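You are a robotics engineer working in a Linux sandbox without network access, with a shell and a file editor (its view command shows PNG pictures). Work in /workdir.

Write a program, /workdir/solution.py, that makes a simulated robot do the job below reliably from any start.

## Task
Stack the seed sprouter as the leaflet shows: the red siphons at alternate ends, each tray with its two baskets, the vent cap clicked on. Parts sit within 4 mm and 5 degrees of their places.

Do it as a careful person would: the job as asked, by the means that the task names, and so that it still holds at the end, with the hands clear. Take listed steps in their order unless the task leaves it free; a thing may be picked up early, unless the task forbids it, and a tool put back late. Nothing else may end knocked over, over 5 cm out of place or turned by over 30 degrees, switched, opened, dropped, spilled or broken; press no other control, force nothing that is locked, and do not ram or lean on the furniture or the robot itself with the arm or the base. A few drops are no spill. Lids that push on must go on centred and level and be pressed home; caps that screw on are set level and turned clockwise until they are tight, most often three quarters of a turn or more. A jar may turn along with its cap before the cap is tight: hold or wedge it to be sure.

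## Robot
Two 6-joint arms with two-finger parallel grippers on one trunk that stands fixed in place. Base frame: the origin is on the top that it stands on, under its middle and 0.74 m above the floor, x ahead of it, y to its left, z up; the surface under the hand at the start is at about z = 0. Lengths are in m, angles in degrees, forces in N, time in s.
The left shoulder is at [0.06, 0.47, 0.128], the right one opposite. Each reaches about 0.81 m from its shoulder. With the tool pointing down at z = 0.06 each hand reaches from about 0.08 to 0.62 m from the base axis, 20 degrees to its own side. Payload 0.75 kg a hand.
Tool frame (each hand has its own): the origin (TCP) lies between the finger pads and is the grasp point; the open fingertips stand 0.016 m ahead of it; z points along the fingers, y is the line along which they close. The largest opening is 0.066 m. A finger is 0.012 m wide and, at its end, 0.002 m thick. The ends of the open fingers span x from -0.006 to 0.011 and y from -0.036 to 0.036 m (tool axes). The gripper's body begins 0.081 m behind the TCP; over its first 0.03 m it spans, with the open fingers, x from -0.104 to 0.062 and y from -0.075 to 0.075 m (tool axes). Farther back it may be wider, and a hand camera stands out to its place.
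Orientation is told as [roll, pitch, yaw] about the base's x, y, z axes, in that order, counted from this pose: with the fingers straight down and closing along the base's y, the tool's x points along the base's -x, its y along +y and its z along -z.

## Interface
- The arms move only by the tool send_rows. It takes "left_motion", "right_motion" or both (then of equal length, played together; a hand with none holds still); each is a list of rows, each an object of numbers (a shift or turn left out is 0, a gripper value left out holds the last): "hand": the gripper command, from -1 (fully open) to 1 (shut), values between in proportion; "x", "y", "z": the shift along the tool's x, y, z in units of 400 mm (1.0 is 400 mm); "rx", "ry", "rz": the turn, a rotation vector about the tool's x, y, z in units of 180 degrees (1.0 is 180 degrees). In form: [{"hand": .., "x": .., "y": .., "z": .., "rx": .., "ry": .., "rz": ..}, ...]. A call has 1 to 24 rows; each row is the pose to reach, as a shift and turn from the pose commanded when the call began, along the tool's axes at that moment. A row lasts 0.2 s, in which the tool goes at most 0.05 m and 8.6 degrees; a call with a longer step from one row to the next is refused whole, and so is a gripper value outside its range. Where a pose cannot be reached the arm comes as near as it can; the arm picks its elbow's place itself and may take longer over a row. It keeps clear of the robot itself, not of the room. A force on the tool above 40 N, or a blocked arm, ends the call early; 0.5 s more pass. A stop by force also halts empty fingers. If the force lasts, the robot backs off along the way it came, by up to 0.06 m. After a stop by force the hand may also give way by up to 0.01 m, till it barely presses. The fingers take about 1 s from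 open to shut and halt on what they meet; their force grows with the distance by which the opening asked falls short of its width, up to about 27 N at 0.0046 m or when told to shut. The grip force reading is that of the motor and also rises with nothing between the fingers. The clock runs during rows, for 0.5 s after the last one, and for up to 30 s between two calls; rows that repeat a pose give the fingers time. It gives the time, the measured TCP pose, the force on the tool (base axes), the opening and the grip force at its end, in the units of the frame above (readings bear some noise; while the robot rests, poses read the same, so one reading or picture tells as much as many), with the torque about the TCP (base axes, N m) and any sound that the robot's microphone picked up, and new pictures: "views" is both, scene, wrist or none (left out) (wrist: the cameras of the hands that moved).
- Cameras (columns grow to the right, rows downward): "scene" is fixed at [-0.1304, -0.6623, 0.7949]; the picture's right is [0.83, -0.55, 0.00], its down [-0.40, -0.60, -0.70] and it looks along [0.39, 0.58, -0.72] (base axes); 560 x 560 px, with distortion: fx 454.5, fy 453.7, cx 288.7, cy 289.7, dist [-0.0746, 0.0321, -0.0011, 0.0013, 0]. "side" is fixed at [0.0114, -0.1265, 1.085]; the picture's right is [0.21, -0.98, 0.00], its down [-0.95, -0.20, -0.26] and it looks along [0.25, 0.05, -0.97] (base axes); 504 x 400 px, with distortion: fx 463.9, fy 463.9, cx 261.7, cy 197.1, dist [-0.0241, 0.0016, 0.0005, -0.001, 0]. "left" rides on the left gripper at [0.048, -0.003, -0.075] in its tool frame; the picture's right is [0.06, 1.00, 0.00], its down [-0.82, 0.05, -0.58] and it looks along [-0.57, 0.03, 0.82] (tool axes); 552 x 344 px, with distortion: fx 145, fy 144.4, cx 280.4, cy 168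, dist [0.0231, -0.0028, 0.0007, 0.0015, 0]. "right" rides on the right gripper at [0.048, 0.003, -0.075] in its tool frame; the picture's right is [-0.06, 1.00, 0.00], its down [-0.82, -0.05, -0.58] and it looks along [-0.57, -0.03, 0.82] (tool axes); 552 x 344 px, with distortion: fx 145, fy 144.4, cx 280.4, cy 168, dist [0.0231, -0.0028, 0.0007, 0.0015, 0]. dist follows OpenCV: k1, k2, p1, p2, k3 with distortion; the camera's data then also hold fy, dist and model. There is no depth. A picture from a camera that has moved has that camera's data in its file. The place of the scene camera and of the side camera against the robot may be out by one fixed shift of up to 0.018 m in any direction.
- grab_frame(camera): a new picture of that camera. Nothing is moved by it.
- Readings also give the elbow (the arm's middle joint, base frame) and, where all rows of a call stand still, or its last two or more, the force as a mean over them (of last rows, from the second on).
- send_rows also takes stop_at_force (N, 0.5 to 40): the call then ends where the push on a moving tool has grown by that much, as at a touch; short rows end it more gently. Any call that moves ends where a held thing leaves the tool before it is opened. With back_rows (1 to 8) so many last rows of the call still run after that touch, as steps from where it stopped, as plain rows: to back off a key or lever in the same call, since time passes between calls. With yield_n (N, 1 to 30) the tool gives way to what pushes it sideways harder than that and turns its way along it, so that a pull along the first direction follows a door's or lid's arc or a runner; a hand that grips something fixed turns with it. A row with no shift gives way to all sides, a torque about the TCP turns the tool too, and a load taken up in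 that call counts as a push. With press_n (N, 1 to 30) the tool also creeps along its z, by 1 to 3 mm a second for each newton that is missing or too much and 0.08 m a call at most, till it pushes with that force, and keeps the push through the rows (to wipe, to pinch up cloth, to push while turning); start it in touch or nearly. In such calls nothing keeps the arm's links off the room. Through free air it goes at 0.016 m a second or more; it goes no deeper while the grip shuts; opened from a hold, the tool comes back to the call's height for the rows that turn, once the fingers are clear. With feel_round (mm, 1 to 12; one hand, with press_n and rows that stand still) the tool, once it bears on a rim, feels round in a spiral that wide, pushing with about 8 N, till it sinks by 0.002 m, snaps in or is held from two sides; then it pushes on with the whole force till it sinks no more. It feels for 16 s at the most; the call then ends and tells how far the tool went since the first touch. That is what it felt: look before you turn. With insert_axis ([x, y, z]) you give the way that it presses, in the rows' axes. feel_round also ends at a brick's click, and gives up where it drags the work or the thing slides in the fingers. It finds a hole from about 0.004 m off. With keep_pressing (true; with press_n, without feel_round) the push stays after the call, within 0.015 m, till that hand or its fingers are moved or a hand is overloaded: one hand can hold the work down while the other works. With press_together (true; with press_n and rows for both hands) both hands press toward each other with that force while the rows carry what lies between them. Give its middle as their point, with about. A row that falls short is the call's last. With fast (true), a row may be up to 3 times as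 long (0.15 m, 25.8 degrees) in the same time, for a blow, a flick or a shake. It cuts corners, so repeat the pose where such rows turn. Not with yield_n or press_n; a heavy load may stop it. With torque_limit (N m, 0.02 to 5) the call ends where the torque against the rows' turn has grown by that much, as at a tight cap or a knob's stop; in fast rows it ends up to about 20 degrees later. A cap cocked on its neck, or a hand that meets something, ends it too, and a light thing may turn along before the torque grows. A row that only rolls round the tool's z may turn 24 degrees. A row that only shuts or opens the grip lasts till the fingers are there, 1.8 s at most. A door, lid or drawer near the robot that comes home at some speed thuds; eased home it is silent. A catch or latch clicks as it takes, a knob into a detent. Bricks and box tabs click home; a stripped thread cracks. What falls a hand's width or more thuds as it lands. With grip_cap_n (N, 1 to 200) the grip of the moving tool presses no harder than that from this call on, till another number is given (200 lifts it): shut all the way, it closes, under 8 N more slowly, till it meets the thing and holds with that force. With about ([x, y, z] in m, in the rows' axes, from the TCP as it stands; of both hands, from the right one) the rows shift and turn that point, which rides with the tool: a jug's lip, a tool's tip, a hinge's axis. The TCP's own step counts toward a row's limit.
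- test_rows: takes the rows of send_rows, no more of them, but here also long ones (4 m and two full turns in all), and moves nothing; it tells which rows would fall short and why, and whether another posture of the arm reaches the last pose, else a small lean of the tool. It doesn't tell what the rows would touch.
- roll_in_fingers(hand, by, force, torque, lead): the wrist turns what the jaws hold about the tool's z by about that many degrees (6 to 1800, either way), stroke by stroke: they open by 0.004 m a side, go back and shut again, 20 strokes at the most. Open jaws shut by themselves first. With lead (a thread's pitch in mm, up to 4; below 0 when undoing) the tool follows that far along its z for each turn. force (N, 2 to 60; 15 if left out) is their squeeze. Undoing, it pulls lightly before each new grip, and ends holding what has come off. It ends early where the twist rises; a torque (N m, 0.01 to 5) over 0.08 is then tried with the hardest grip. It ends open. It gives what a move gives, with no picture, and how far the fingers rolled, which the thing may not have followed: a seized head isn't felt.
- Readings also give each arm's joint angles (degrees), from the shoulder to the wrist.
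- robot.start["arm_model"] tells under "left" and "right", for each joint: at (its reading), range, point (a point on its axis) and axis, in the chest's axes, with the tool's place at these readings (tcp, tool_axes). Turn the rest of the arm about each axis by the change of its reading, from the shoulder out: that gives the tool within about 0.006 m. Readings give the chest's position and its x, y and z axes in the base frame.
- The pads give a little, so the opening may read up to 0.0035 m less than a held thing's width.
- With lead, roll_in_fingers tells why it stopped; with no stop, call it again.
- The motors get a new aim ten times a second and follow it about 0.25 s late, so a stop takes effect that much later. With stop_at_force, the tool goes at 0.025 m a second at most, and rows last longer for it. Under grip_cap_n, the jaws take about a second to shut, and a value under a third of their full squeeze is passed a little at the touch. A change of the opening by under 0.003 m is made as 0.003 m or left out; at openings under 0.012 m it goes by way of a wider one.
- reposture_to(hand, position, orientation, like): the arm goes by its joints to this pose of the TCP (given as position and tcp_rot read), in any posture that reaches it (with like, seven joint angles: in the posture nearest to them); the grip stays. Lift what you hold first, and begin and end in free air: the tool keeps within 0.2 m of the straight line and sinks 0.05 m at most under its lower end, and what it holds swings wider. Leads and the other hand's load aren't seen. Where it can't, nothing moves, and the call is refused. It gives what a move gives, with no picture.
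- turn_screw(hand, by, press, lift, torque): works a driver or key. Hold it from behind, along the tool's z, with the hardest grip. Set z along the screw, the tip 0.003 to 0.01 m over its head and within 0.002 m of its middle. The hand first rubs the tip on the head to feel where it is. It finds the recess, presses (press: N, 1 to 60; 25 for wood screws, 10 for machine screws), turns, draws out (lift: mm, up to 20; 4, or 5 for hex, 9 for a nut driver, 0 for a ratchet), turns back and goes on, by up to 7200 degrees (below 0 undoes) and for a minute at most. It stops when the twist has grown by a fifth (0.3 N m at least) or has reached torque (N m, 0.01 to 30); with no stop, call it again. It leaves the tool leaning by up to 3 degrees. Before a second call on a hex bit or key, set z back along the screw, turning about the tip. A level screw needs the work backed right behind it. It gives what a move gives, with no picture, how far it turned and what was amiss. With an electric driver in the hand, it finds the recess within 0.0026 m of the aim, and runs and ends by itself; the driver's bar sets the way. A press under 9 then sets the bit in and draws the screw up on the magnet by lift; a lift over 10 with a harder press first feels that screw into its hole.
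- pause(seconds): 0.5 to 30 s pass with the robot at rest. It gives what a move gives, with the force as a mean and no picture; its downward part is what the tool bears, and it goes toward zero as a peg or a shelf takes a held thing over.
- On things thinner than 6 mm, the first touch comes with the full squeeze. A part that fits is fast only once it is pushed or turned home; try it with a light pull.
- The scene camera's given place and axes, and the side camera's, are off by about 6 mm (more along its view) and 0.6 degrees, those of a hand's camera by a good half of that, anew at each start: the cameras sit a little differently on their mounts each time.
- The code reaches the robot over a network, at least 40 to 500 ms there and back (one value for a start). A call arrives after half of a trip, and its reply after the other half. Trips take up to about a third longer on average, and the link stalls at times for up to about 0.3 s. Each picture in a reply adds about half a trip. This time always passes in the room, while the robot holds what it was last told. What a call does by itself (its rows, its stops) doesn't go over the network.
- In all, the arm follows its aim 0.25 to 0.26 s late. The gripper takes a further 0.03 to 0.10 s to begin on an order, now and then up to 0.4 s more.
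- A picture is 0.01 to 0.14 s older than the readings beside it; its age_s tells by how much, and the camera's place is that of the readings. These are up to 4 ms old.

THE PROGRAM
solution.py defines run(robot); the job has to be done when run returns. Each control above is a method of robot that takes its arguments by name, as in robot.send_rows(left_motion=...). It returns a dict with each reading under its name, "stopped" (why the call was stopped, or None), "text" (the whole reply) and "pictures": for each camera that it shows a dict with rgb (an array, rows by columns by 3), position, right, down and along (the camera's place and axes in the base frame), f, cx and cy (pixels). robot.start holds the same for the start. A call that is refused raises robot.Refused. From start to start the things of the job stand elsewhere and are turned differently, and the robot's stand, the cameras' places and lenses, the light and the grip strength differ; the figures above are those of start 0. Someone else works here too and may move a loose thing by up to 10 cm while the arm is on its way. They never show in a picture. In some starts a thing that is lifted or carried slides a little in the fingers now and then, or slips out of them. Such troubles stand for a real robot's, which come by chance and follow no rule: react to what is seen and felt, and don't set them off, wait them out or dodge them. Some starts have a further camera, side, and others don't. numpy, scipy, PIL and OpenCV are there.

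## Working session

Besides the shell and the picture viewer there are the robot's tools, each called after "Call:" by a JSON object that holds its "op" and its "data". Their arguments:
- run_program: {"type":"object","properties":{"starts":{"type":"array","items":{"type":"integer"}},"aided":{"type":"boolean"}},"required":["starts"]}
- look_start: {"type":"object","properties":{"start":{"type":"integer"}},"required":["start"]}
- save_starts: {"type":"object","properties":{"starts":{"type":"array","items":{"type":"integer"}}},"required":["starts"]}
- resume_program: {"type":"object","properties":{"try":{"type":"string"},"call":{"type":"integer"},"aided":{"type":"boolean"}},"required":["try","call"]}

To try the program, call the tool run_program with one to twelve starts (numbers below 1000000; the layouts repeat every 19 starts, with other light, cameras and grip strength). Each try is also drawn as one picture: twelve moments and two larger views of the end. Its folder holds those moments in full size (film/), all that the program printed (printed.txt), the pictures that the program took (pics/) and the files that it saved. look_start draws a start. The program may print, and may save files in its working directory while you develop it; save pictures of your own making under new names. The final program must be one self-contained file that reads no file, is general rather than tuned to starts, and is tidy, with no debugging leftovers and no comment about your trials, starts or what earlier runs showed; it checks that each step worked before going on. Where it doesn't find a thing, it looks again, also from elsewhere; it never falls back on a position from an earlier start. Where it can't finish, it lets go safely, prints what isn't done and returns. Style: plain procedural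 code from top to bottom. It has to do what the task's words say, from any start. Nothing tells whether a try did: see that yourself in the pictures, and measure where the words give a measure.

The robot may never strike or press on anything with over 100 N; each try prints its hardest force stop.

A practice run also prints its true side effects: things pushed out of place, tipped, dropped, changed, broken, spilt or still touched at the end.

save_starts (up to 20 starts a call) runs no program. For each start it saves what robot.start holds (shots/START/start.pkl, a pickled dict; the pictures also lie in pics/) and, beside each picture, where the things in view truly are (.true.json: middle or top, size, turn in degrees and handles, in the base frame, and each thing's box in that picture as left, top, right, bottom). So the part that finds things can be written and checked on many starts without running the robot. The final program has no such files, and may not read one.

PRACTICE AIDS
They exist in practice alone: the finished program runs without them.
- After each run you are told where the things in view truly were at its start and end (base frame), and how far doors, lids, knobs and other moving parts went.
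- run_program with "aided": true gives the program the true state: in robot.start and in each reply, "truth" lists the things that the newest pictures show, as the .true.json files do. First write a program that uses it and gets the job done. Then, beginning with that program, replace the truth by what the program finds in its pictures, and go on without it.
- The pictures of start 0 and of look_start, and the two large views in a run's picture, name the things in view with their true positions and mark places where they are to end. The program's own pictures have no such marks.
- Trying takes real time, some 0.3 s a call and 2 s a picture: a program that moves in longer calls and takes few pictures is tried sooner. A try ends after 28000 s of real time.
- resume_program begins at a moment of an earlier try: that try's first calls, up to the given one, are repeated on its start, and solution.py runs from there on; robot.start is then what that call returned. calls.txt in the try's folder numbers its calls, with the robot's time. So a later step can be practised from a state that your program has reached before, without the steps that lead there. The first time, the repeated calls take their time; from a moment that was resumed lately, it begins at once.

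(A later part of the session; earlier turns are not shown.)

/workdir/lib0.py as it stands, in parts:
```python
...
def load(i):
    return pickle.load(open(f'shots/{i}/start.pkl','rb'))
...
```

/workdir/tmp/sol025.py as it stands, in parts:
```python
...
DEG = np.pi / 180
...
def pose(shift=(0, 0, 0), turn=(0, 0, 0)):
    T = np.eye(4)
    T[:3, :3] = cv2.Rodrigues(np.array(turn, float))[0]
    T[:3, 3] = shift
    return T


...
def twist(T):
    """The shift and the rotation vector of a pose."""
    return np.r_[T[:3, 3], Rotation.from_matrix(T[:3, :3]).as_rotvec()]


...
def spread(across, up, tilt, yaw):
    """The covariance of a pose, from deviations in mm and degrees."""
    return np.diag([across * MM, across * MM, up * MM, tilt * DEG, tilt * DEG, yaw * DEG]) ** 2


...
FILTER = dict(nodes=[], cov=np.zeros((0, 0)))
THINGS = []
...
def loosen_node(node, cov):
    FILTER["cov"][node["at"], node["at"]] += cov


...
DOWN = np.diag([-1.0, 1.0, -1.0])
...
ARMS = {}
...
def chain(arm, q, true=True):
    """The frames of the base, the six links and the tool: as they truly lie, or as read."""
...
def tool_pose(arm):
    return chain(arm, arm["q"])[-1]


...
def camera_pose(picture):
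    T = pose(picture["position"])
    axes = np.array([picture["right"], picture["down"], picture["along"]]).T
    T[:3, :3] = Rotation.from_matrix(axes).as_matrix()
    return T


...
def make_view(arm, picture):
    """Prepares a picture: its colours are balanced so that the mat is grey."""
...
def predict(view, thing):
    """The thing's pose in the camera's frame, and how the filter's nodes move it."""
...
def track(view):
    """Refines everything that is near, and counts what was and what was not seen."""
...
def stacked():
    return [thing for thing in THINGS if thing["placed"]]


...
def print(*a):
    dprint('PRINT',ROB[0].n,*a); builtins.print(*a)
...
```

View /workdir/tmp/a.png

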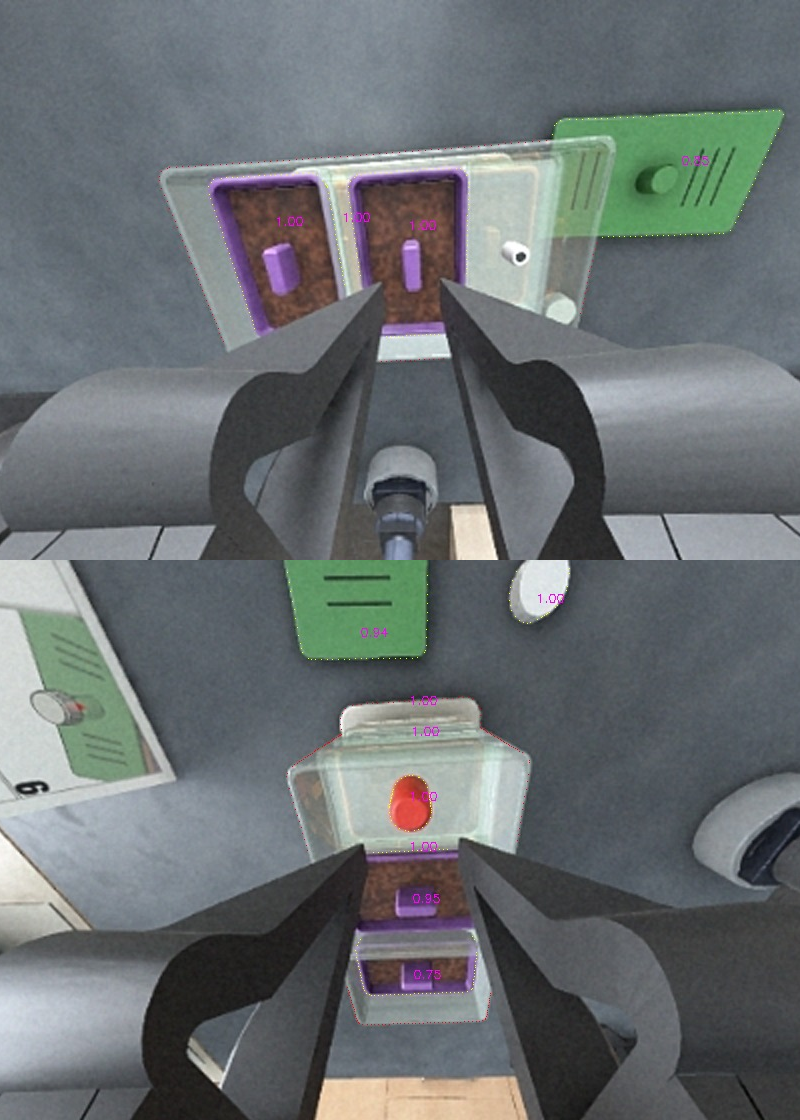

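```bash
cd /workdir && cat > y8.py <<'EOF'
import pickle,glob,sys,numpy as np
from numpy.linalg import inv
np.set_printoptions(precision=2,suppress=True,linewidth=200)
rows=[]
for run in sys.argv[1:]:
  for d in sorted(glob.glob('runs/%s_start*'%run)):
    try: R=pickle.load(open(d+'/rec.pkl','rb'))
    except Exception: continue
    for i,r in enumerate(R):
        if 'basket' in r['sort'] and not r['held'] and r['btrue'] and r['true'] and r['rel'] is not None and i and R[i-1]['held']:
            B=r['B']; yaw=np.arctan2(B[1,0],B[0,0]); Rm=np.array([[np.cos(yaw),np.sin(yaw)],[-np.sin(yaw),np.cos(yaw)]])
            true=Rm@(np.array(r['true']['centre'][:2])-r['btrue']['centre'][:2])*1e3
            est=(inv(B)@r['T'])[:2,3]*1e3; p=R[i-1]; held=(inv(p['B'])@p['T'])[:2,3]*1e3
            rows.append((d,r['n'],r['seat'][0,3]*1e3,true,est,held,r['sup'],r['bsup']))
for name,sel in (('end',lambda x:x<0),('mid',lambda x:x>0)):
    Q=[r for r in rows if sel(r[2]) and abs(r[3][0]-r[2])<15]
    t,e,h=(np.array([r[k] for r in Q]) for k in (3,4,5))
    print(name,len(Q),'true mean',t.mean(0),'sd',t.std(0),'min',t.min(0),'max',t.max(0))
    print('   free est-true',(e-t).mean(0),(e-t).std(0),abs(e-t).max(0),' held est-true',(h-t).mean(0),(h-t).std(0),abs(h-t).max(0))
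    if name=='mid':
        print(np.histogram(t[:,0],np.arange(3.5,13))[0], np.histogram(e[:,0],np.arange(3.5,13))[0])
        for r in sorted(Q,key=lambda r:-r[3][0])[:12]: print('  ',r[0][5:],r[1],r[3],r[4],r[5],r[6],r[7])
EOF
python y8.py 018 019 020 024 025
```

```text
end 102 true mean [-56.22  -0.17] sd [0.84 1.1 ] min [-58.14  -2.79] max [-54.11   3.16]
   free est-true [0.02 0.21] [0.6  0.89] [1.88 2.44]  held est-true [0.04 0.32] [1.05 1.26] [2.97 3.  ]
mid 104 true mean [7.55 0.02] sd [1.17 1.  ] min [ 5.3  -1.96] max [10.05  2.18]
   free est-true [0.11 0.02] [0.52 0.71] [1.76 1.94]  held est-true [-0.09  0.07] [1.18 1.14] [3.09 2.92]
[ 0  1 22 35 19 23  4  0  0] [ 0  0 17 29 30 26  2  0  0]
   024_start74 470 [10.05  0.21] [ 9.17 -0.81] [ 7.07 -0.6 ] 0.8935252007355038 1.0
   020_start58 254 [10.03  0.61] [9.06 1.5 ] [ 7.17 -0.37] 1.0 1.0
   019_start59 401 [10.03  0.64] [9.17 0.23] [ 7.07 -0.1 ] 1.0 1.0
   025_start84 444 [ 9.99 -0.38] [ 9.22 -0.55] [7.1  0.02] 0.9999999999999998 1.0
   019_start63 505 [9.41 1.24] [9.14 1.14] [8.37 0.04] 0.9999999999999999 1.0
   025_start82 415 [9.21 0.35] [8.67 0.95] [6.99 1.11] 1.0 1.0
   020_start67 117 [9.17 0.92] [9.37 0.38] [9.15 0.21] 0.9554155128525061 0.9999999999999999
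   020_start66 196 [ 9.09 -1.54] [ 8.98 -1.3 ] [7.72 0.71] 0.9280631076908179 0.94424472823083
   020_start68 220 [ 9.06 -0.06] [ 8.88 -0.38] [7.38 0.79] 1.0 0.9999999999999999
   018_start56 428 [ 9.05 -0.3 ] [ 9.21 -1.05] [7.05 0.65] 0.9304867374511352 1.0
   025_start85 128 [ 9.04 -0.46] [ 8.33 -0.09] [8.27 0.59] 0.8736840870724338 0.9999999999999999
   019_start58 123 [9.04 0.56] [9.12 1.15] [8.97 0.4 ] 1.0 0.9884494901129973
```

```bash
cd /workdir && python - <<'EOF'
import cv2, numpy as np
ims=[cv2.imread('runs/025_start84/ov_%03d.jpg'%n) for n in (434,441)]
ims=[cv2.resize(i[0:480,100:1000],None,fx=1.5,fy=1.5,interpolation=cv2.INTER_CUBIC) for i in ims]
cv2.imwrite('tmp/a.png',np.vstack(ims))
EOF
```

```text
(no output)
```

View /workdir/tmp/a.png

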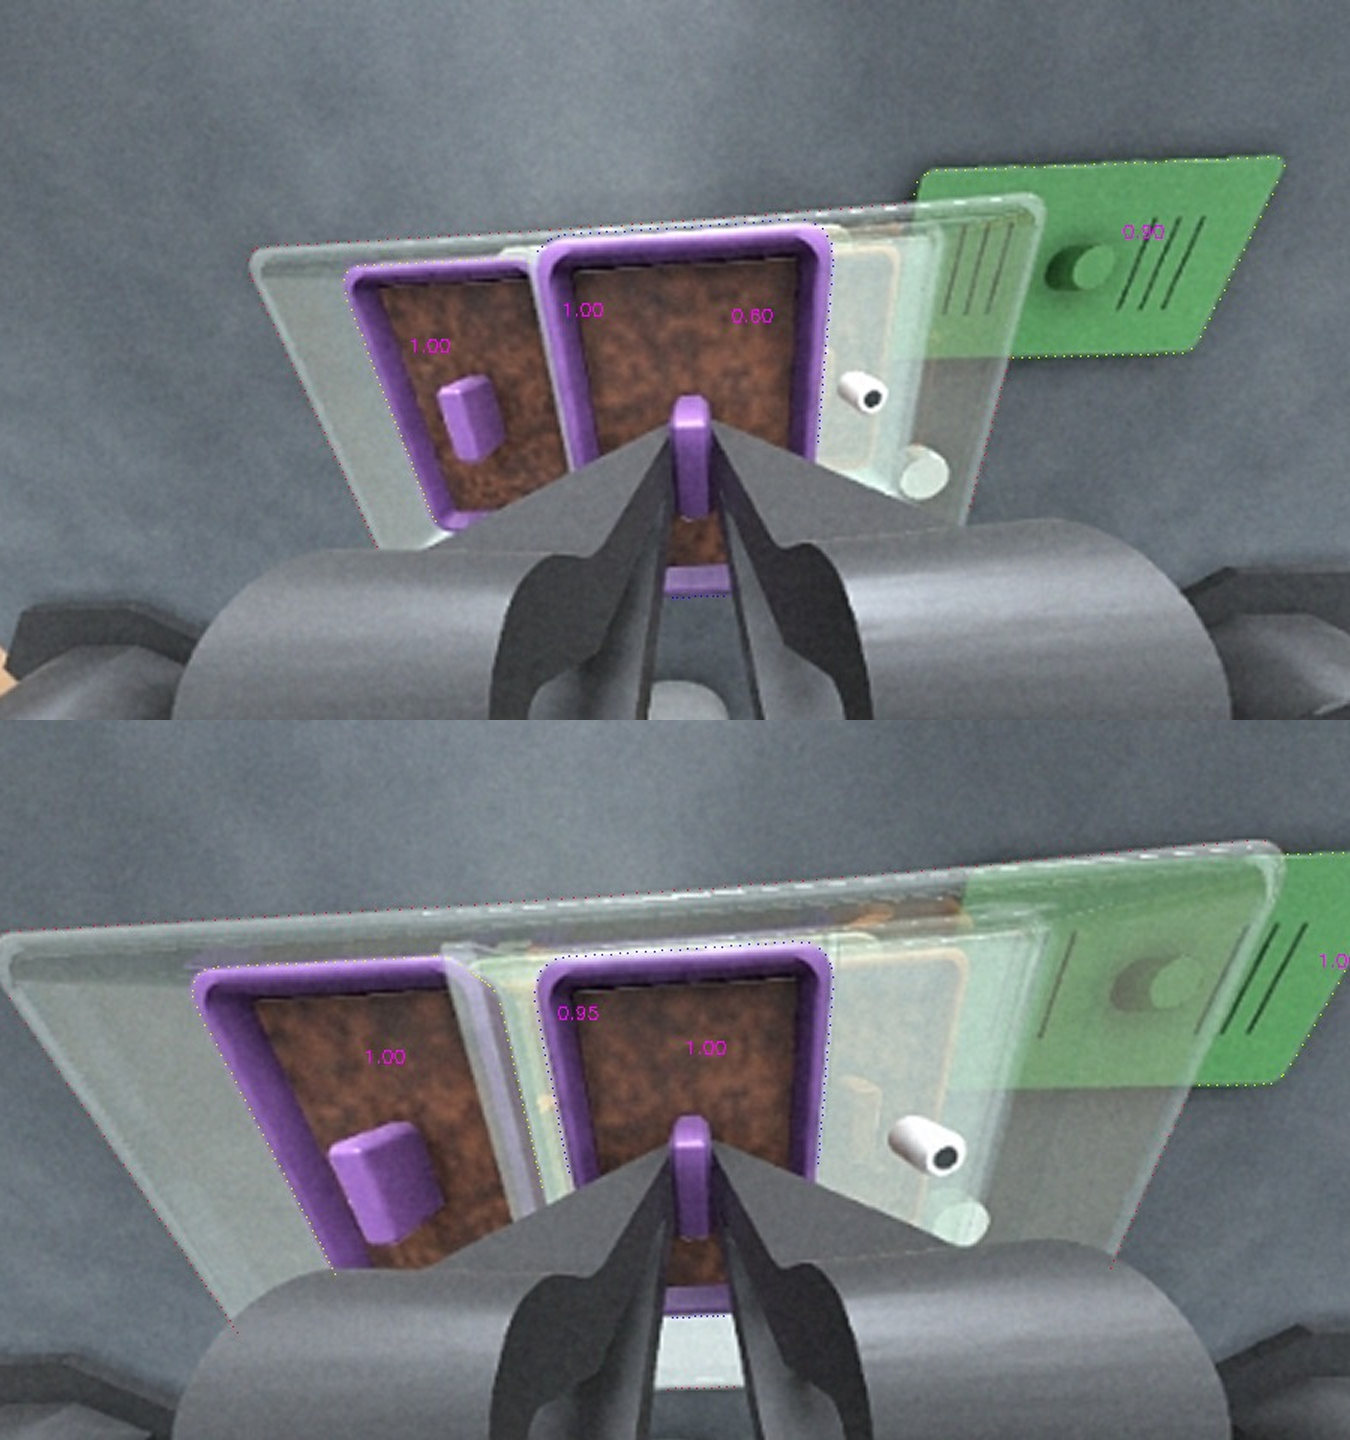

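```bash
cd /workdir && cat > y9.py <<'EOF'
import pickle,glob,sys,numpy as np
from numpy.linalg import inv
np.set_printoptions(precision=2,suppress=True,linewidth=200)
rows=[]
def true(r):
    B=r['B']; yaw=np.arctan2(B[1,0],B[0,0]); Rm=np.array([[np.cos(yaw),np.sin(yaw)],[-np.sin(yaw),np.cos(yaw)]])
    return Rm@(np.array(r['true']['centre'][:2])-r['btrue']['centre'][:2])*1e3
def est(r,z=0): return (inv(r['B'])@r['T']@[0,0,z,1])[:2]*1e3
for run in sys.argv[1:]:
  for d in sorted(glob.glob('runs/%s_start*'%run)):
    try: R=pickle.load(open(d+'/rec.pkl','rb'))
    except Exception: continue
    for i,r in enumerate(R):
        if 'basket' in r['sort'] and not r['held'] and r['btrue'] and r['true'] and r['rel'] is not None and i and R[i-1]['held'] and R[i-1]['true'] and R[i-1]['btrue']:
            p=R[i-1]
            if abs(true(r)[0]-r['seat'][0,3]*1e3)<15 and abs(true(p)[0]-r['seat'][0,3]*1e3)<15:
                rows.append((d,r['n'],r['seat'][0,3]*1e3,true(r),true(p),est(r,.015),est(p,.015),np.sign(r['seat'][0,0])))
for name,sel in (('end',lambda x:x<0),('mid',lambda x:x>0)):
    Q=[r for r in rows if sel(r[2])]
    t,tp,e,h=(np.array([r[k] for r in Q]) for k in (3,4,5,6))
    print(name,len(Q),'moved at release',(t-tp).mean(0),(t-tp).std(0),'held err',(h-tp).mean(0),(h-tp).std(0),'free-held est',(e-h).std(0))
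    if name=='mid':
        for r in sorted(Q,key=lambda r:-abs(r[6][0]-r[4][0]))[:14]: print('  ',r[0][5:],r[1],*r[3:])
EOF
python y9.py 018 019 020 024 025
```

```text
end 102 moved at release [0.02 0.02] [0.32 0.35] held err [0.05 0.36] [1.07 1.27] free-held est [0.98 0.91]
mid 104 moved at release [0.05 0.02] [0.4  0.33] held err [-0.01  0.09] [1.16 1.14] free-held est [1.03 0.98]
   020_start67 350 [ 8.94 -1.05] [ 8.94 -1.05] [ 8.59 -0.92] [6.04 0.58] 1.0
   025_start84 444 [ 9.99 -0.38] [ 9.99 -0.38] [ 9.31 -0.7 ] [ 7.11 -0.05] -1.0
   019_start59 401 [10.03  0.64] [10.03  0.64] [9.25 0.35] [ 7.16 -0.09] -1.0
   025_start77 422 [7.04 0.61] [6.05 0.65] [6.28 0.84] [8.64 1.13] -1.0
   020_start64 382 [9.02 0.84] [9.02 0.85] [8.8  0.73] [6.55 0.4 ] -1.0
   020_start69 405 [ 8.97 -1.25] [ 8.97 -1.23] [ 9.02 -0.78] [ 6.69 -1.09] 1.0
   025_start84 325 [ 6.   -0.24] [ 5.99 -0.25] [6.28 1.12] [8.26 1.2 ] 1.0
   025_start82 415 [9.21 0.35] [9.21 0.36] [8.77 1.01] [7.05 1.14] 1.0
   020_start66 447 [6.94 1.36] [5.94 1.31] [6.71 1.17] [8.05 0.12] -1.0
   018_start56 428 [ 9.05 -0.3 ] [ 9.05 -0.31] [ 9.38 -0.88] [7.16 0.62] -1.0
   025_start83 269 [ 5.3  -0.94] [ 5.3  -0.93] [ 6.01 -1.57] [ 7.17 -1.4 ] 1.0
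   020_start69 292 [ 8.97 -1.24] [ 9.97 -1.26] [9.11 0.25] [8.11 0.39] 1.0
   020_start58 254 [10.03  0.61] [9.07 1.64] [8.94 1.54] [ 7.24 -0.27] -1.0
   024_start74 470 [10.05  0.21] [9.05 0.31] [ 9.33 -0.91] [ 7.24 -0.53] -1.0
```

```bash
cd /workdir && cat rp.py; cat y2.py | head -50
```

```text
# deterministic replay of a logged run with the same solution; snapshots the state before each look and pick
import sys,pickle,os,cv2
sol,run=sys.argv[1:3]; last=int(sys.argv[3]) if len(sys.argv)>3 else 10**9
L=pickle.load(open(f'runs/{run}/log.pkl','rb')); src=open(sol).read()
os.makedirs(f'tmp/snap/{run}',exist_ok=True); os.chdir(f'tmp/snap/{run}')
g={'__name__':'s'}; exec(compile(src,'/workdir/'+sol,'exec'),g)
class Fake:
    class Refused(Exception): pass
    start=L[0][2]; n=0
    def __getattr__(s,name):
        def call(**kw):
            s.n+=1
            if s.n>=len(L) or s.n>last: os._exit(0)
            if L[s.n][0]!=name: print('DIVERGED',s.n,name,L[s.n][0]); os._exit(0)
            return L[s.n][2]
        return call
F=Fake()
def snap(tag):
    for t in g['THINGS']: t['fit']=None if tag=='pick' else t.get('fit')
    pickle.dump({k:g[k] for k in ('THINGS','FILTER','ARMS','TABLE','CUR')},open(f'{tag}_{F.n+(tag=="look"):03d}.pkl','wb'))
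g['wrapf']('pick',None,lambda robot,plan:(g['CUR'].update(next=plan),snap('pick')))
g['wrapf']('look',None,lambda *a,**k:snap('look'))
g['run'](F)
# offline: replay inspections with chosen views
import sys,pickle,glob,numpy as np
src=''.join(open(f).read() for f in sorted(glob.glob('src/p*.py')))
g={'__name__':'s'}; exec(compile(src,'sol','exec'),g)
globals().update({k:v for k,v in g.items() if k not in('__name__',)})
np.set_printoptions(precision=1,suppress=True,linewidth=220)
def restore(ep):
    S=pickle.loads(ep['state'])
    THINGS[:]=S['THINGS']; FILTER.update(S['FILTER']); ARMS.clear(); ARMS.update(S['ARMS']); g['TABLE']=S['TABLE']
    return S['plan']
def episodes(pat='runs/021_*'):
    for d in sorted(glob.glob(pat)):
        L=pickle.load(open(d+'/log.pkl','rb'))
        for k,ep in enumerate(pickle.load(open(d+'/eps.pkl','rb'))):
            yield d[5:],k,ep,L
def view_of(L,v):
    name,an,n,w=v; arm=ARMS[an]; arm['width']=w
    return make_view(arm,L[n][2]['pictures'][an])
def high(plan):
    T=misfit(plan); return apply(T,plan['thing']['body']['corners']*(1,1,0))[:,2].max()*1e3
def f6(t): return '[%4.1f %4.1f %4.1f |%4.1f %4.1f %4.1f]'%tuple(np.r_[t[:3]*1e3,t[3:]/DEG])
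if __name__=='__main__':
  for d,k,ep,L in episodes():
    t,b=ep['true']; plan=restore(ep)
    zs=(plan['base']['T']@plan['seat'])[2,3]
    bad=not(t['tilt']==0 and abs(t['foot_top_z'][0]-zs)<0.0025)
    out=[]
    for names in (['top'],['top','A0'],['top','B0'],['top','C0'],['top','A0','A1'],['top','B0','B1']):
        plan=restore(ep); plan['thing']['placed']=True; loosen_stack(1,0.6)
        ok=True
        for nm in names:
            v=[v for v in ep['views'] if v[0]==nm[0] and (v[1]==plan['arm']['name'])==(nm[1]=='0')] if nm!='top' else ep['views'][:1]
            if not v: ok=False; break
            track(view_of(L,v[0]))
            if nm=='top': loosen_node(plan['thing'],spread(0.5,1,1,0.3))
        out.append('%5.1f%s'%(high(plan),' ' if in_sight(plan['thing']) else '?') if ok else '   -  ')
    print(d,k,plan['thing']['kind'][:3],'BAD' if bad else 'ok ',t['tilt'],ep['off'][:2],*out)
```

```bash
cd /workdir && export OMP_NUM_THREADS=1; (time python rp.py tmp/sol025.py 025_start84 446) 2>&1 | tail -4 & (time python rp.py tmp/sol025.py 025_start82 417) 2>&1 | tail -4; wait; ls tmp/snap/025_start84 | tail -5
```

```text
real	2m55.937s
user	2m43.536s
sys	0m1.727s

real	3m32.209s
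user	3m17.920s
sys	0m2.165s
pick_325.pkl
pick_359.pkl
pick_385.pkl
pick_417.pkl
pick_444.pkl
```

```bash
cd /workdir && cat > y10.py <<'EOF'
import sys,pickle,glob,numpy as np
src=''.join(open(f).read() for f in sorted(glob.glob('src/p*.py')))
g={'__name__':'s'}; exec(compile(src,'sol','exec'),g)
globals().update({k:v for k,v in g.items() if k not in('__name__',)})
np.set_printoptions(precision=2,suppress=True,linewidth=220)
def f6(t): return '[%5.1f %5.1f %5.1f |%5.1f %5.1f %5.1f]'%tuple(np.r_[t[:3]*1e3,t[3:]/DEG])
def restore(run,n):
    S=pickle.load(open(f'tmp/snap/{run}/look_{n:03d}.pkl','rb'))
    THINGS[:]=S['THINGS']; FILTER.update(S['FILTER']); ARMS.clear(); ARMS.update(S['ARMS']); g['TABLE']=S['TABLE']
    return S['CUR']
if __name__=='__main__':
  run=sys.argv[1]; L=pickle.load(open(f'runs/{run}/log.pkl','rb'))
  for n in map(int,sys.argv[2:]):
    for mode in ('as is','loose'):
        C=restore(run,n); plan=C['place']; arm=plan['arm']
        v=make_view(arm,L[n][2]['pictures'][arm['name']])
        if mode=='loose':
            for t in stacked()+[plan['thing']]: loosen_node(t,spread(2,2,2,2))
        track(v)
        B=predict(v,plan['base'])[0]
        print(n,mode,'base in cam',f6(twist(B)))
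        for t in THINGS:
            if t['inside'] is plan['base']: print('    ',t['sort'],f6(twist(inv(B)@predict(v,t)[0])),t['fit'] and (t['fit']['support'],t['fit']['shift'][6].round(2)))
    print([(t['name'],t['centre'],t['yaw']) for t in L[n][2]['truth'] if t['centre'][2]>.14])
EOF
python y10.py 025_start84 434 441 444
```

```text
434 as is base in cam [ -9.7 -41.0 156.2 |-153.0   4.3   1.5]
     purple basket [-56.1   1.3   8.8 |  1.0   0.2  -0.4] (np.float64(0.9999999999999999), np.float64(-0.08))
     purple basket [ 10.1   1.0  51.0 | -0.2   0.6 179.9] (np.float64(0.6408625523534487), np.float64(-0.32))
434 loose base in cam [ -9.7 -41.0 156.4 |-153.1   4.4   1.8]
     purple basket [-55.3   1.6  10.2 |  1.6   1.5  -1.0] (np.float64(0.9999999999999999), np.float64(0.01))
     purple basket [ 10.0   0.2  50.7 |  1.3  -1.9 179.7] (np.float64(0.9546998924675715), np.float64(-0.18))
[('sprouter tray', [0.341, -0.022, 0.152], -89.0), ('purple seed basket', [0.342, 0.034, 0.153], -89.0), ('purple seed basket', [0.342, -0.032, 0.194], 91.0)]
441 as is base in cam [ -9.2 -23.7 119.9 |-153.3   4.2   1.8]
     purple basket [-56.1   1.5   8.9 |  0.6  -0.2  -0.3] (np.float64(0.9999999999999999), np.float64(0.09))
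     purple basket [  9.3  -0.2  10.7 |  0.1  -0.2 179.9] (np.float64(1.0), np.float64(-0.69))
441 loose base in cam [ -9.0 -23.6 120.1 |-153.4   4.3   1.7]
     purple basket [-55.8   1.9   9.5 |  0.4  -0.6  -0.2] (np.float64(0.9605619374692905), np.float64(-0.01))
     purple basket [  9.3  -0.4   9.8 | -1.5  -0.9 179.7] (np.float64(0.9922472710637077), np.float64(-0.38))
[('sprouter tray', [0.341, -0.022, 0.152], -89.0), ('purple seed basket', [0.342, 0.034, 0.153], -89.0), ('purple seed basket', [0.341, -0.032, 0.153], 91.0)]
444 as is base in cam [ -8.7 -48.8 171.4 |-153.5   4.4   2.1]
     purple basket [-56.2   1.5   8.9 |  0.8  -0.1  -0.4] (np.float64(0.9999999999999999), np.float64(-0.14))
     purple basket [  9.2  -0.6   9.6 |  0.6  -0.9 180.0] (np.float64(0.9999999999999998), np.float64(-0.42))
444 loose base in cam [ -8.6 -48.7 171.7 |-154.0   5.0   1.0]
     purple basket [-57.0   2.1   7.3 |  2.4  -0.7  -1.3] (np.float64(1.0), np.float64(-0.08))
     purple basket [  8.9  -0.5   9.7 | -0.7  -1.6 179.8] (np.float64(1.0), np.float64(-0.36))
[('sprouter tray', [0.341, -0.022, 0.152], -89.0), ('purple seed basket', [0.342, 0.034, 0.153], -89.0), ('purple seed basket', [0.341, -0.032, 0.153], 91.0)]
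```

```bash
cd /workdir && cat > y11.py <<'EOF'
from y10 import *
import os
run=sys.argv[1]; L=pickle.load(open(f'runs/{run}/log.pkl','rb'))
for f in sorted(glob.glob(f'tmp/snap/{run}/look_*')):
    n=int(f[-7:-4])
    if n<int(sys.argv[2]): continue
    C=restore(run,n); plan=C.get('place') or C.get('plan')
    if not plan: continue
    an=L[n][1]['camera']; arm=ARMS[an]
    v=make_view(arm,L[n][2]['pictures'][an])
    a=tool_pose(arm); track(v); b=tool_pose(arm)
    print(n,an,plan['thing']['sort'],'held' if arm['held'] else '    ','e8',f6(twist(arm['errors'][8]['T'])),'view-arm',f6(twist(inv(b)@chain(arm,v['q'])[-1])),'upd',f6(twist(inv(a)@b)))
EOF
OMP_NUM_THREADS=1 python y11.py 025_start84 330
```

```text
331 left siphon      e8 [ -0.1  -0.0  -0.2 |  0.1   0.0  -0.1] view-arm [  0.0  -0.2   0.1 |  0.0  -0.1  -0.0] upd [ -0.0  -0.0  -0.1 | -0.0   0.0   0.0]
333 left siphon      e8 [ -0.2   0.1   0.2 |  0.2   0.1  -0.0] view-arm [ -0.4  -0.5   0.1 | -0.1   0.0   0.0] upd [ -0.1   0.0  -0.0 | -0.0   0.1  -0.0]
341 left siphon      e8 [ -0.1   0.0   0.0 | -0.0   0.0   0.1] view-arm [ -0.1  -0.6  -0.1 |  0.0  -0.1  -0.0] upd [ -0.0  -0.0  -0.0 | -0.0   0.0   0.0]
343 left siphon held e8 [ -0.1  -0.3  -0.2 |  0.1   0.1  -0.1] view-arm [ -0.3  -0.5   0.0 | -0.0  -0.0  -0.0] upd [  0.1  -0.0  -0.0 | -0.0   0.0   0.0]
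346 left siphon held e8 [  0.1  -0.0   0.2 | -0.1   0.0   0.1] view-arm [  0.9  -0.5  -0.2 |  0.1  -0.1   0.0] upd [ -0.0  -0.0   0.1 | -0.0  -0.0  -0.0]
348 left siphon held e8 [  0.0   0.0   0.4 | -0.2  -0.0   0.1] view-arm [  0.9  -0.4  -0.2 |  0.1  -0.1  -0.0] upd [ -0.0  -0.0   0.1 | -0.0  -0.0   0.0]
356 left siphon held e8 [  0.5  -0.0   0.0 | -0.2  -0.0   0.0] view-arm [  1.0  -0.6  -0.3 |  0.1  -0.1  -0.0] upd [  0.0  -0.0   0.1 |  0.0  -0.0  -0.0]
359 left siphon      e8 [  0.0   0.0   0.0 | -0.2   0.0   0.1] view-arm [  1.0  -0.5  -0.1 |  0.1  -0.1   0.1] upd [  0.1   0.0   0.0 | -0.0  -0.0   0.0]
363 left tray      e8 [ -0.1   0.2  -0.0 | -0.0  -0.0  -0.1] view-arm [  0.2  -0.2   0.0 |  0.0   0.0   0.0] upd [ -0.0  -0.0  -0.1 |  0.0   0.0  -0.0]
365 left tray      e8 [ -0.0   0.2  -0.0 |  0.0  -0.0  -0.1] view-arm [  0.2  -0.2   0.0 | -0.0   0.0  -0.0] upd [ -0.0  -0.0  -0.1 |  0.0   0.0  -0.0]
369 left tray      e8 [ -0.1   0.1  -0.1 | -0.0  -0.0  -0.0] view-arm [  0.1  -0.4  -0.0 | -0.0  -0.1  -0.0] upd [ -0.0  -0.0  -0.1 |  0.0  -0.0  -0.0]
371 left tray held e8 [  0.0   0.0   0.0 |  0.0   0.0   0.0] view-arm [  0.2  -0.2   0.2 |  0.0  -0.0  -0.0] upd [  0.0   0.0  -0.0 |  0.0   0.0   0.0]
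373 left tray held e8 [ -0.1   0.2  -0.0 | -0.0  -0.0  -0.1] view-arm [  0.2  -0.1   0.1 | -0.0   0.0  -0.0] upd [ -0.0  -0.1   0.0 | -0.0   0.0  -0.0]
375 left tray held e8 [ -0.1   0.2  -0.0 | -0.0   0.0   0.0] view-arm [  0.1  -0.4   0.0 |  0.0  -0.0  -0.0] upd [ -0.0  -0.0  -0.0 | -0.0   0.0  -0.0]
379 left tray held e8 [ -0.0   0.0   0.0 |  0.0   0.0   0.0] view-arm [  0.0  -0.2   0.0 |  0.0  -0.0  -0.0] upd [ -0.0   0.0  -0.0 | -0.0   0.0  -0.0]
382 left tray      e8 [ -0.0   0.1  -0.1 |  0.0  -0.0  -0.0] view-arm [  0.2  -0.3  -0.0 |  0.0  -0.0  -0.0] upd [  0.0  -0.0  -0.0 |  0.0   0.0  -0.0]
385 left tray      e8 [ -0.0   0.0   0.0 |  0.0   0.0  -0.1] view-arm [  0.5  -0.5  -0.2 |  0.0  -0.0  -0.0] upd [ -0.0   0.0   0.0 |  0.0   0.0  -0.0]
390 right purple basket      e8 [  0.0   0.1   0.0 | -0.1  -0.1  -0.0] view-arm [  0.6   2.1  -0.1 |  0.1  -0.2  -0.0] upd [ -0.1  -0.1   0.2 |  0.0  -0.0  -0.0]
392 right purple basket      e8 [ -0.1   0.0   0.0 | -0.0  -0.1   0.0] view-arm [  0.2   2.3  -0.3 |  0.0  -0.1  -0.0] upd [ -0.0  -0.1   0.1 |  0.0   0.0   0.0]
397 right purple basket      e8 [ -0.2  -0.1  -0.1 | -0.1  -0.0   0.0] view-arm [  0.3   2.1   0.2 |  0.0  -0.0  -0.0] upd [  0.1  -0.1  -0.1 |  0.0  -0.0  -0.0]
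399 right purple basket held e8 [  0.1   0.2   0.0 | -0.0  -0.0  -0.0] view-arm [  0.6   2.1  -0.3 |  0.0  -0.1  -0.0] upd [ -0.1  -0.0   0.1 |  0.0   0.0  -0.0]
403 right purple basket held e8 [  0.1   0.1   0.1 | -0.0   0.1   0.0] view-arm [ -0.8   1.2  -0.4 |  0.1  -0.1  -0.0] upd [ -0.1   0.1   0.3 | -0.0  -0.0  -0.0]
405 right purple basket held e8 [  0.1   0.0   0.0 | -0.0   0.1  -0.0] view-arm [ -0.9   1.3  -0.2 |  0.1  -0.0   0.1] upd [ -0.0   0.0   0.1 | -0.0  -0.0  -0.0]
414 right purple basket held e8 [ -0.1   0.1   0.0 | -0.0   0.0  -0.0] view-arm [ -1.3   1.4  -0.2 |  0.1  -0.1  -0.0] upd [ -0.0  -0.0   0.0 |  0.0   0.0  -0.0]
417 right purple basket      e8 [ -0.0   0.1   0.1 | -0.1  -0.0   0.0] view-arm [ -1.1   1.6  -0.6 |  0.0   0.0   0.0] upd [  0.0  -0.1   0.1 |  0.0  -0.0  -0.0]
422 right purple basket      e8 [ -0.0  -0.1   0.1 |  0.1  -0.0   0.0] view-arm [  0.3   2.5  -0.4 | -0.0  -0.1  -0.0] upd [  0.0  -0.0   0.0 | -0.0  -0.0   0.0]
424 right purple basket      e8 [ -0.0  -0.1   0.0 |  0.0  -0.1   0.0] view-arm [  0.3   2.4  -0.4 |  0.0  -0.1   0.0] upd [  0.0  -0.0   0.0 |  0.0  -0.0   0.0]
427 right purple basket      e8 [ -0.1   0.0  -0.1 |  0.0  -0.1  -0.0] view-arm [  0.4   1.8   0.1 |  0.0  -0.1   0.0] upd [  0.0  -0.0  -0.1 |  0.0   0.0   0.0]
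429 right purple basket held e8 [ -0.0  -0.0  -0.0 |  0.0  -0.0   0.0] view-arm [  0.4   2.4  -0.2 | -0.0  -0.1   0.0] upd [  0.0  -0.0  -0.0 | -0.0   0.0   0.0]
432 right purple basket held e8 [  0.0  -0.0   0.1 | -0.0  -0.0   0.0] view-arm [  0.1   2.3  -0.1 |  0.1  -0.1  -0.0] upd [ -0.0  -0.0  -0.0 |  0.0  -0.0  -0.0]
434 right purple basket held e8 [ -0.0  -0.0  -0.0 |  0.0   0.0  -0.0] view-arm [  0.0   2.3  -0.2 | -0.0  -0.2   0.0] upd [  0.0   0.0  -0.0 |  0.0  -0.0  -0.0]
441 right purple basket held e8 [  0.0   0.0   0.0 |  0.0  -0.0   0.0] view-arm [ -0.1   2.3  -0.4 |  0.0  -0.1   0.0] upd [ -0.0  -0.0   0.0 | -0.0  -0.0   0.0]
444 right purple basket      e8 [  0.0  -0.0  -0.0 |  0.0   0.0   0.0] view-arm [ -0.1   2.2  -0.2 |  0.0  -0.1  -0.0] upd [  0.1  -0.2  -0.0 | -0.0   0.0  -0.0]
447 right siphon      e8 [  0.0  -0.0   0.0 |  0.0   0.0   0.0] view-arm [ -0.2   2.3  -0.3 | -0.0  -0.1   0.0] upd [  0.0  -0.0   0.0 | -0.0   0.0   0.0]
```

```bash
cd /workdir && cat > y12.py <<'EOF'
from y10 import *
def read(r,an):
    T=pose(r[an+'_position']); T[:3,:3]=Rotation.from_euler("xyz", r[an+"_tcp_rot"], degrees=True).as_matrix()@DOWN; return T
if __name__=='__main__':
  run=sys.argv[1]; L=pickle.load(open(f'runs/{run}/log.pkl','rb'))
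  print([k for k in L[-1][2]]); print([ (k) for k in [x for x in L if x[0]=='grab_frame'][0][2]]); print([x for x in L if x[0]=='grab_frame'][0][2]['text'])
  for an in ('left','right'):
    r0=L[0][2]; M0=inv(read(r0,an))@camera_pose(r0['pictures'][an]); print(an,f6(twist(M0)))
    last=r0
    for n,(name,kw,r) in enumerate(L):
        if an+'_position' in r: last=r
        if name=='grab_frame' and kw['camera']==an and n%2:
            T=read(last,an); C=camera_pose(r['pictures'][an]); D=C@inv(M0)
            print(n,'pos',T[:3,3].round(3),'rot',np.round(last[an+'_tcp_rot']),'tool',f6(twist(inv(T)@D)),'world',((D[:3,3]-T[:3,3])*1e3).round(1))
EOF
OMP_NUM_THREADS=1 python y12.py 025_start84 | awk 'NR<8 || /^right|^left/ || NR%2==0' | head -70
```

```text
['stopped', 'text', 't', 'left_position', 'left_tcp_rot', 'left_force', 'left_moment', 'left_width', 'left_gripper_force', 'left_joint angles', 'left_elbow', 'right_position', 'right_tcp_rot', 'right_force', 'right_moment', 'right_width', 'right_gripper_force', 'right_joint angles', 'right_elbow', "right joints allow a turn about the tool's z of", 'chest position', 'chest axes', 'truth', 'pictures']
['stopped', 'text', 'taken', 'truth', 'pictures']
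taken
left [ 47.5  -2.1 -74.6 |-28.0 -26.4  83.6]
75 pos [0.23 0.21 0.1 ] rot [ -1.  -8. -80.] tool [  0.7  -0.5  -0.1 |  0.0  -0.1  -0.0] world [-0.6  0.6  0. ]
77 pos [0.23 0.21 0.06] rot [ -1.  -8. -80.] tool [  1.2  -0.5  -0.2 |  0.1  -0.0   0.0] world [-0.7  1.2  0.1]
93 pos [0.34 0.01 0.08] rot [-1. -8.  2.] tool [  0.4  -0.3   0.2 |  0.0  -0.0   0.1] world [-0.4 -0.3 -0.2]
99 pos [ 0.3  -0.01  0.18] rot [  0. -20. -10.] tool [  0.0  -0.1  -0.0 |  0.1  -0.0   0.0] world [-0. -0.  0.]
105 pos [0.5  0.27 0.05] rot [  1.   0. 110.] tool [ -0.4  -1.0  -0.0 | -0.1  -0.1   0.0] world [0.8 0.7 0. ]
149 pos [0.53 0.16 0.03] rot [ 1. 16. 86.] tool [ -0.1  -0.8  -0.2 | -0.0  -0.1   0.0] world [0.8 0.1 0.2]
155 pos [ 0.34 -0.03  0.14] rot [   0.   15. -177.] tool [  0.5  -1.3  -0.1 | -0.0  -0.2   0.0] world [0.4 1.3 0.2]
185 pos [ 0.34 -0.03  0.14] rot [   0.   15. -177.] tool [  0.4  -1.2  -0.0 |  0.0  -0.2   0.0] world [0.3 1.3 0.1]
257 pos [0.59 0.05 0.05] rot [ -1. -31. -47.] tool [  0.7  -0.4  -0.2 |  0.1  -0.1  -0.0] world [-0.7  0.2 -0.2]
331 pos [ 0.16 -0.01  0.09] rot [ 1.  0. 44.] tool [  0.0  -0.2   0.1 |  0.0  -0.1  -0.0] world [ 0.1 -0.2 -0.1]
341 pos [ 0.17 -0.01  0.03] rot [ 0. -0. 45.] tool [ -0.1  -0.6  -0.1 |  0.0  -0.1  -0.0] world [ 0.5 -0.4  0.1]
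359 pos [0.34 0.04 0.19] rot [  0.   0. -87.] tool [  1.0  -0.5  -0.1 |  0.1  -0.1   0.1] world [-0.6  1.   0.1]
365 pos [0.37 0.21 0.05] rot [ 0. -8.  6.] tool [  0.2  -0.2   0.0 | -0.0   0.0  -0.0] world [-0.2 -0.2 -0.1]
371 pos [0.37 0.21 0.09] rot [ 0. -8.  6.] tool [  0.2  -0.2   0.2 |  0.0  -0.0  -0.0] world [-0.1 -0.2 -0.2]
375 pos [0.34 0.   0.17] rot [ 1. -7.  3.] tool [  0.1  -0.4  -0.0 |  0.0  -0.0  -0.0] world [-0.1 -0.4 -0. ]
385 pos [0.31 0.01 0.26] rot [ -0. -20. -10.] tool [  0.5  -0.5  -0.2 |  0.0  -0.0  -0.0] world [-0.6 -0.4 -0. ]
right [ 47.8   1.6 -74.3 |-26.8 -28.5  90.2]
23 pos [ 0.33 -0.3   0.21] rot [  0. -25.  -0.] tool [ -0.3   0.4  -0.3 |  0.0  -0.0   0.0] world [0.2 0.4 0.4]
27 pos [ 0.34 -0.1   0.2 ] rot [0. 5. 0.] tool [ -0.3   0.2  -0.2 |  0.0   0.0  -0.0] world [0.3 0.2 0.1]
31 pos [ 0.27 -0.16  0.17] rot [ 0. -5. 90.] tool [  1.1   1.1  -0.1 |  0.0   0.0   0.0] world [-1.1 -1.1 -0. ]
35 pos [ 0.17 -0.2   0.23] rot [ 0. 10. 60.] tool [  1.0   0.5   0.1 | -0.1  -0.0  -0.0] world [-1.  -0.6  0.1]
39 pos [ 0.26 -0.2   0.19] rot [  0.  -0. -70.] tool [ -1.0   1.0  -0.3 |  0.1  -0.0   0.0] world [ 1.3 -0.6  0.3]
45 pos [ 0.45 -0.09  0.06] rot [  -1.    0. -102.] tool [ -1.0   1.7  -0.0 |  0.0  -0.1   0.0] world [ 1.5 -1.3  0. ]
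193 pos [0.24 0.   0.05] rot [  1.  -7. -16.] tool [ -0.4   0.3  -0.3 |  0.0  -0.0   0.0] world [0.4 0.1 0.3]
199 pos [0.24 0.   0.09] rot [  1.  -7. -14.] tool [ -0.5   0.2  -0.3 |  0.1  -0.0  -0.0] world [0.5 0.1 0.4]
231 pos [ 0.09 -0.25  0.03] rot [  1.  -1. 127.] tool [  0.8   2.0  -0.3 | -0.1  -0.2   0.0] world [-1.1 -1.8  0.3]
235 pos [ 0.31 -0.05  0.18] rot [  1.  -1. 173.] tool [  0.8   2.5  -0.2 |  0.1  -0.2  -0.1] world [ 0.5 -2.5  0.2]
245 pos [ 0.34 -0.05  0.18] rot [  1.  -2. 174.] tool [  0.2   2.4  -0.4 |  0.0  -0.1   0.0] world [-0.  -2.4  0.4]
295 pos [ 0.28 -0.29  0.03] rot [  -2.    8. -102.] tool [ -0.9   1.5  -0.5 |  0.1  -0.1   0.0] world [ 1.3 -1.2  0.3]
301 pos [ 0.33 -0.02  0.19] rot [ -1.   7. 174.] tool [  0.3   2.4  -0.2 |  0.0  -0.1  -0.0] world [ 0.  -2.4  0.2]
309 pos [ 0.33 -0.02  0.15] rot [ -1.   8. 174.] tool [  0.5   2.1  -0.1 | -0.0  -0.1   0.0] world [ 0.3 -2.1  0.1]
313 pos [ 0.34 -0.02  0.17] rot [ -2.   5. 174.] tool [  0.1   2.4   0.0 | -0.0  -0.1  -0.0] world [-0.2 -2.4 -0.1]
397 pos [ 0.49 -0.25  0.03] rot [ -2.  15. 149.] tool [  0.6   2.0   0.2 |  0.0  -0.0  -0.0] world [-0.5 -2.1 -0.1]
403 pos [0.34 0.02 0.23] rot [ -3.  16. -97.] tool [ -0.7   1.3  -0.4 |  0.1  -0.1  -0.0] world [ 1.3 -0.9  0.2]
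417 pos [0.34 0.02 0.24] rot [ -2.  17. -97.] tool [ -0.8   1.7  -0.6 |  0.0   0.0   0.0] world [ 1.6 -1.2  0.3]
429 pos [ 0.42 -0.41  0.09] rot [ -1.   7. 150.] tool [  0.7   2.4  -0.2 | -0.0  -0.1   0.0] world [-0.6 -2.4  0.2]
447 pos [0.2  0.04 0.09] rot [  0.  -1. 173.] tool [  0.1   2.4  -0.3 | -0.0  -0.1   0.0] world [-0.1 -2.4  0.3]
453 pos [0.19 0.04 0.02] rot [  1.  -1. 172.] tool [  0.4   2.1  -0.5 |  0.0  -0.1  -0.0] world [ 0.1 -2.1  0.5]
465 pos [ 0.34 -0.09  0.16] rot [ 1. -1. 84.] tool [  1.2   1.1  -0.4 | -0.0   0.0   0.0] world [-1.3 -1.   0.4]
473 pos [ 0.38 -0.24  0.05] rot [-1. 16. 21.] tool [  0.1   0.1  -0.1 |  0.0  -0.0   0.0] world [-0.2  0.1  0.1]
497 pos [ 0.3  -0.03  0.26] rot [  2. -19.   1.] tool [  0.4  -0.1   0.2 | -0.0   0.0  -0.0] world [-0.3 -0.1 -0.3]
503 pos [ 0.25 -0.19  0.04] rot [ -2.  15. 172.] tool [  0.4   2.4  -0.1 | -0.0  -0.2   0.0] world [ 0.1 -2.4  0.1]
509 pos [ 0.25 -0.18  0.08] rot [ -2.  15. 171.] tool [  0.3   2.4  -0.3 |  0.0  -0.1   0.1] world [-0.1 -2.4  0.3]
531 pos [ 0.3  -0.03  0.26] rot [  2. -19.   1.] tool [  0.0   0.0  -0.1 |  0.0   0.1  -0.0] world [-0.1  0.   0.1]
```

```bash
cd /workdir && cat > y13.py <<'EOF'
from y12 import *
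for d in sorted(glob.glob('runs/025_start*')):
  L=pickle.load(open(d+'/log.pkl','rb'))
  for an in ('left','right'):
    last=L[0][2]; A=[];b=[];rot=[];ns=[]
    for n,(name,kw,r) in enumerate(L):
        if an+'_position' in r: last=r
        if name=='grab_frame' and kw['camera']==an:
            T=read(last,an); C=camera_pose(r['pictures'][an])
            A.append(np.c_[T[:3,:3],np.eye(3)]); b.append(C[:3,3]-T[:3,3]); rot.append(inv(T)@C); ns.append(n)
    x=np.linalg.lstsq(np.vstack(A),np.concatenate(b),rcond=None)[0]
    res=(np.concatenate(b)-np.vstack(A)@x).reshape(-1,3)*1e3
    rr=np.array([twist(inv(rot[0])@M)[3:] for M in rot])/DEG; rr-=rr.mean(0)
    print(d[5:],an,len(b),'mount',x[:3]*1e3,'world',x[3:]*1e3,'res rms',res.std(0),'max',abs(res).max(0),'rot',rr.std(0),abs(rr).max().round(2))
EOF
OMP_NUM_THREADS=1 python y13.py
```

```text
025_start76 left 79 mount [ 47.98  -2.89 -74.58] world [-0.24 -0.61 -0.01] res rms [0.16 0.2  0.22] max [0.72 0.5  1.1 ] rot [0.05 0.04 0.05] 0.27
025_start76 right 71 mount [ 47.94   2.91 -74.86] world [-0.14  1.07 -0.39] res rms [0.18 0.2  0.27] max [0.47 0.6  1.7 ] rot [0.03 0.04 0.04] 0.19
025_start77 left 107 mount [ 47.97  -2.89 -74.71] world [-0.26 -0.83 -0.18] res rms [0.2  0.15 0.29] max [0.66 0.5  1.36] rot [0.04 0.04 0.04] 0.15
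025_start77 right 55 mount [ 47.91   2.89 -74.54] world [-0.24  1.4  -0.16] res rms [0.15 0.15 0.21] max [0.44 0.37 0.49] rot [0.03 0.04 0.04] 0.09
025_start78 left 62 mount [ 47.92  -2.88 -74.7 ] world [-0.5   0.37 -0.09] res rms [0.15 0.2  0.37] max [0.49 0.4  1.12] rot [0.09 0.08 0.06] 0.22
025_start78 right 82 mount [ 47.96   2.9  -74.59] world [ 0.96 -0.16 -0.13] res rms [0.21 0.19 0.23] max [0.52 0.51 0.91] rot [0.09 0.1  0.08] 0.38
025_start79 left 60 mount [ 47.94  -2.89 -74.75] world [ 0.62 -0.29 -0.21] res rms [0.16 0.16 0.26] max [0.41 0.39 0.98] rot [0.03 0.04 0.04] 0.22
025_start79 right 82 mount [ 47.99   2.86 -74.6 ] world [-0.98 -0.03 -0.16] res rms [0.16 0.16 0.18] max [0.49 0.39 0.54] rot [0.03 0.04 0.03] 0.08
025_start80 left 61 mount [ 47.96  -2.92 -74.61] world [-0.54 -0.08 -0.03] res rms [0.16 0.22 0.19] max [0.33 0.54 0.51] rot [0.05 0.05 0.04] 0.23
025_start80 right 120 mount [ 47.94   2.87 -74.64] world [ 0.73  0.58 -0.14] res rms [0.15 0.18 0.26] max [0.36 0.54 1.12] rot [0.06 0.04 0.05] 0.21
025_start81 left 62 mount [ 47.94  -2.87 -74.57] world [ 0.58 -0.1   0.02] res rms [0.18 0.21 0.29] max [0.6  0.48 1.21] rot [0.06 0.06 0.06] 0.26
025_start81 right 81 mount [ 47.98   2.88 -74.51] world [-0.93 -0.31 -0.05] res rms [0.18 0.18 0.29] max [0.52 0.58 1.56] rot [0.05 0.04 0.04] 0.18
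025_start82 left 62 mount [ 47.99  -2.87 -74.53] world [0.   0.71 0.06] res rms [0.17 0.17 0.2 ] max [0.4  0.63 0.61] rot [0.06 0.04 0.04] 0.13
025_start82 right 89 mount [ 47.97   2.86 -74.63] world [ 0.53 -0.99 -0.22] res rms [0.16 0.16 0.16] max [0.35 0.44 0.42] rot [0.06 0.05 0.04] 0.14
025_start83 left 64 mount [ 47.97  -2.88 -74.6 ] world [-0.51 -0.42  0.  ] res rms [0.17 0.14 0.21] max [0.51 0.38 1.  ] rot [0.04 0.03 0.03] 0.1
025_start83 right 92 mount [ 47.95   2.9  -74.78] world [ 0.47  1.02 -0.34] res rms [0.18 0.17 0.18] max [0.58 0.49 0.55] rot [0.04 0.04 0.04] 0.12
025_start84 left 63 mount [ 47.98  -2.86 -74.67] world [ 0.19  0.6  -0.09] res rms [0.16 0.16 0.15] max [0.37 0.33 0.44] rot [0.06 0.05 0.04] 0.14
025_start84 right 86 mount [ 47.95   2.87 -74.46] world [ 0.2  -1.07 -0.03] res rms [0.16 0.16 0.16] max [0.52 0.4  0.53] rot [0.06 0.04 0.04] 0.13
025_start85 left 62 mount [ 47.98  -2.86 -74.49] world [-0.51 -0.24  0.11] res rms [0.15 0.17 0.22] max [0.37 0.56 0.7 ] rot [0.07 0.04 0.04] 0.14
025_start85 right 79 mount [ 47.94   2.85 -74.64] world [ 0.55  0.78 -0.17] res rms [0.19 0.17 0.2 ] max [0.75 0.49 0.88] rot [0.06 0.06 0.05] 0.17
025_start86 left 82 mount [ 47.96  -2.86 -74.68] world [ 0.22 -0.72 -0.1 ] res rms [0.17 0.21 0.25] max [0.32 0.65 1.54] rot [0.07 0.08 0.07] 0.16
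025_start86 right 61 mount [ 47.97   2.88 -74.55] world [-0.82  0.86 -0.13] res rms [0.17 0.15 0.24] max [0.39 0.35 1.09] rot [0.08 0.07 0.05] 0.18
025_start87 left 55 mount [ 47.94  -2.9  -74.62] world [ 0.45 -0.54 -0.03] res rms [0.2  0.19 0.24] max [0.55 0.64 1.12] rot [0.06 0.07 0.06] 0.32
025_start87 right 87 mount [ 47.96   2.86 -75.04] world [-0.94  0.43 -0.6 ] res rms [0.18 0.2  0.24] max [0.59 0.73 0.71] rot [0.04 0.05 0.04] 0.23
```

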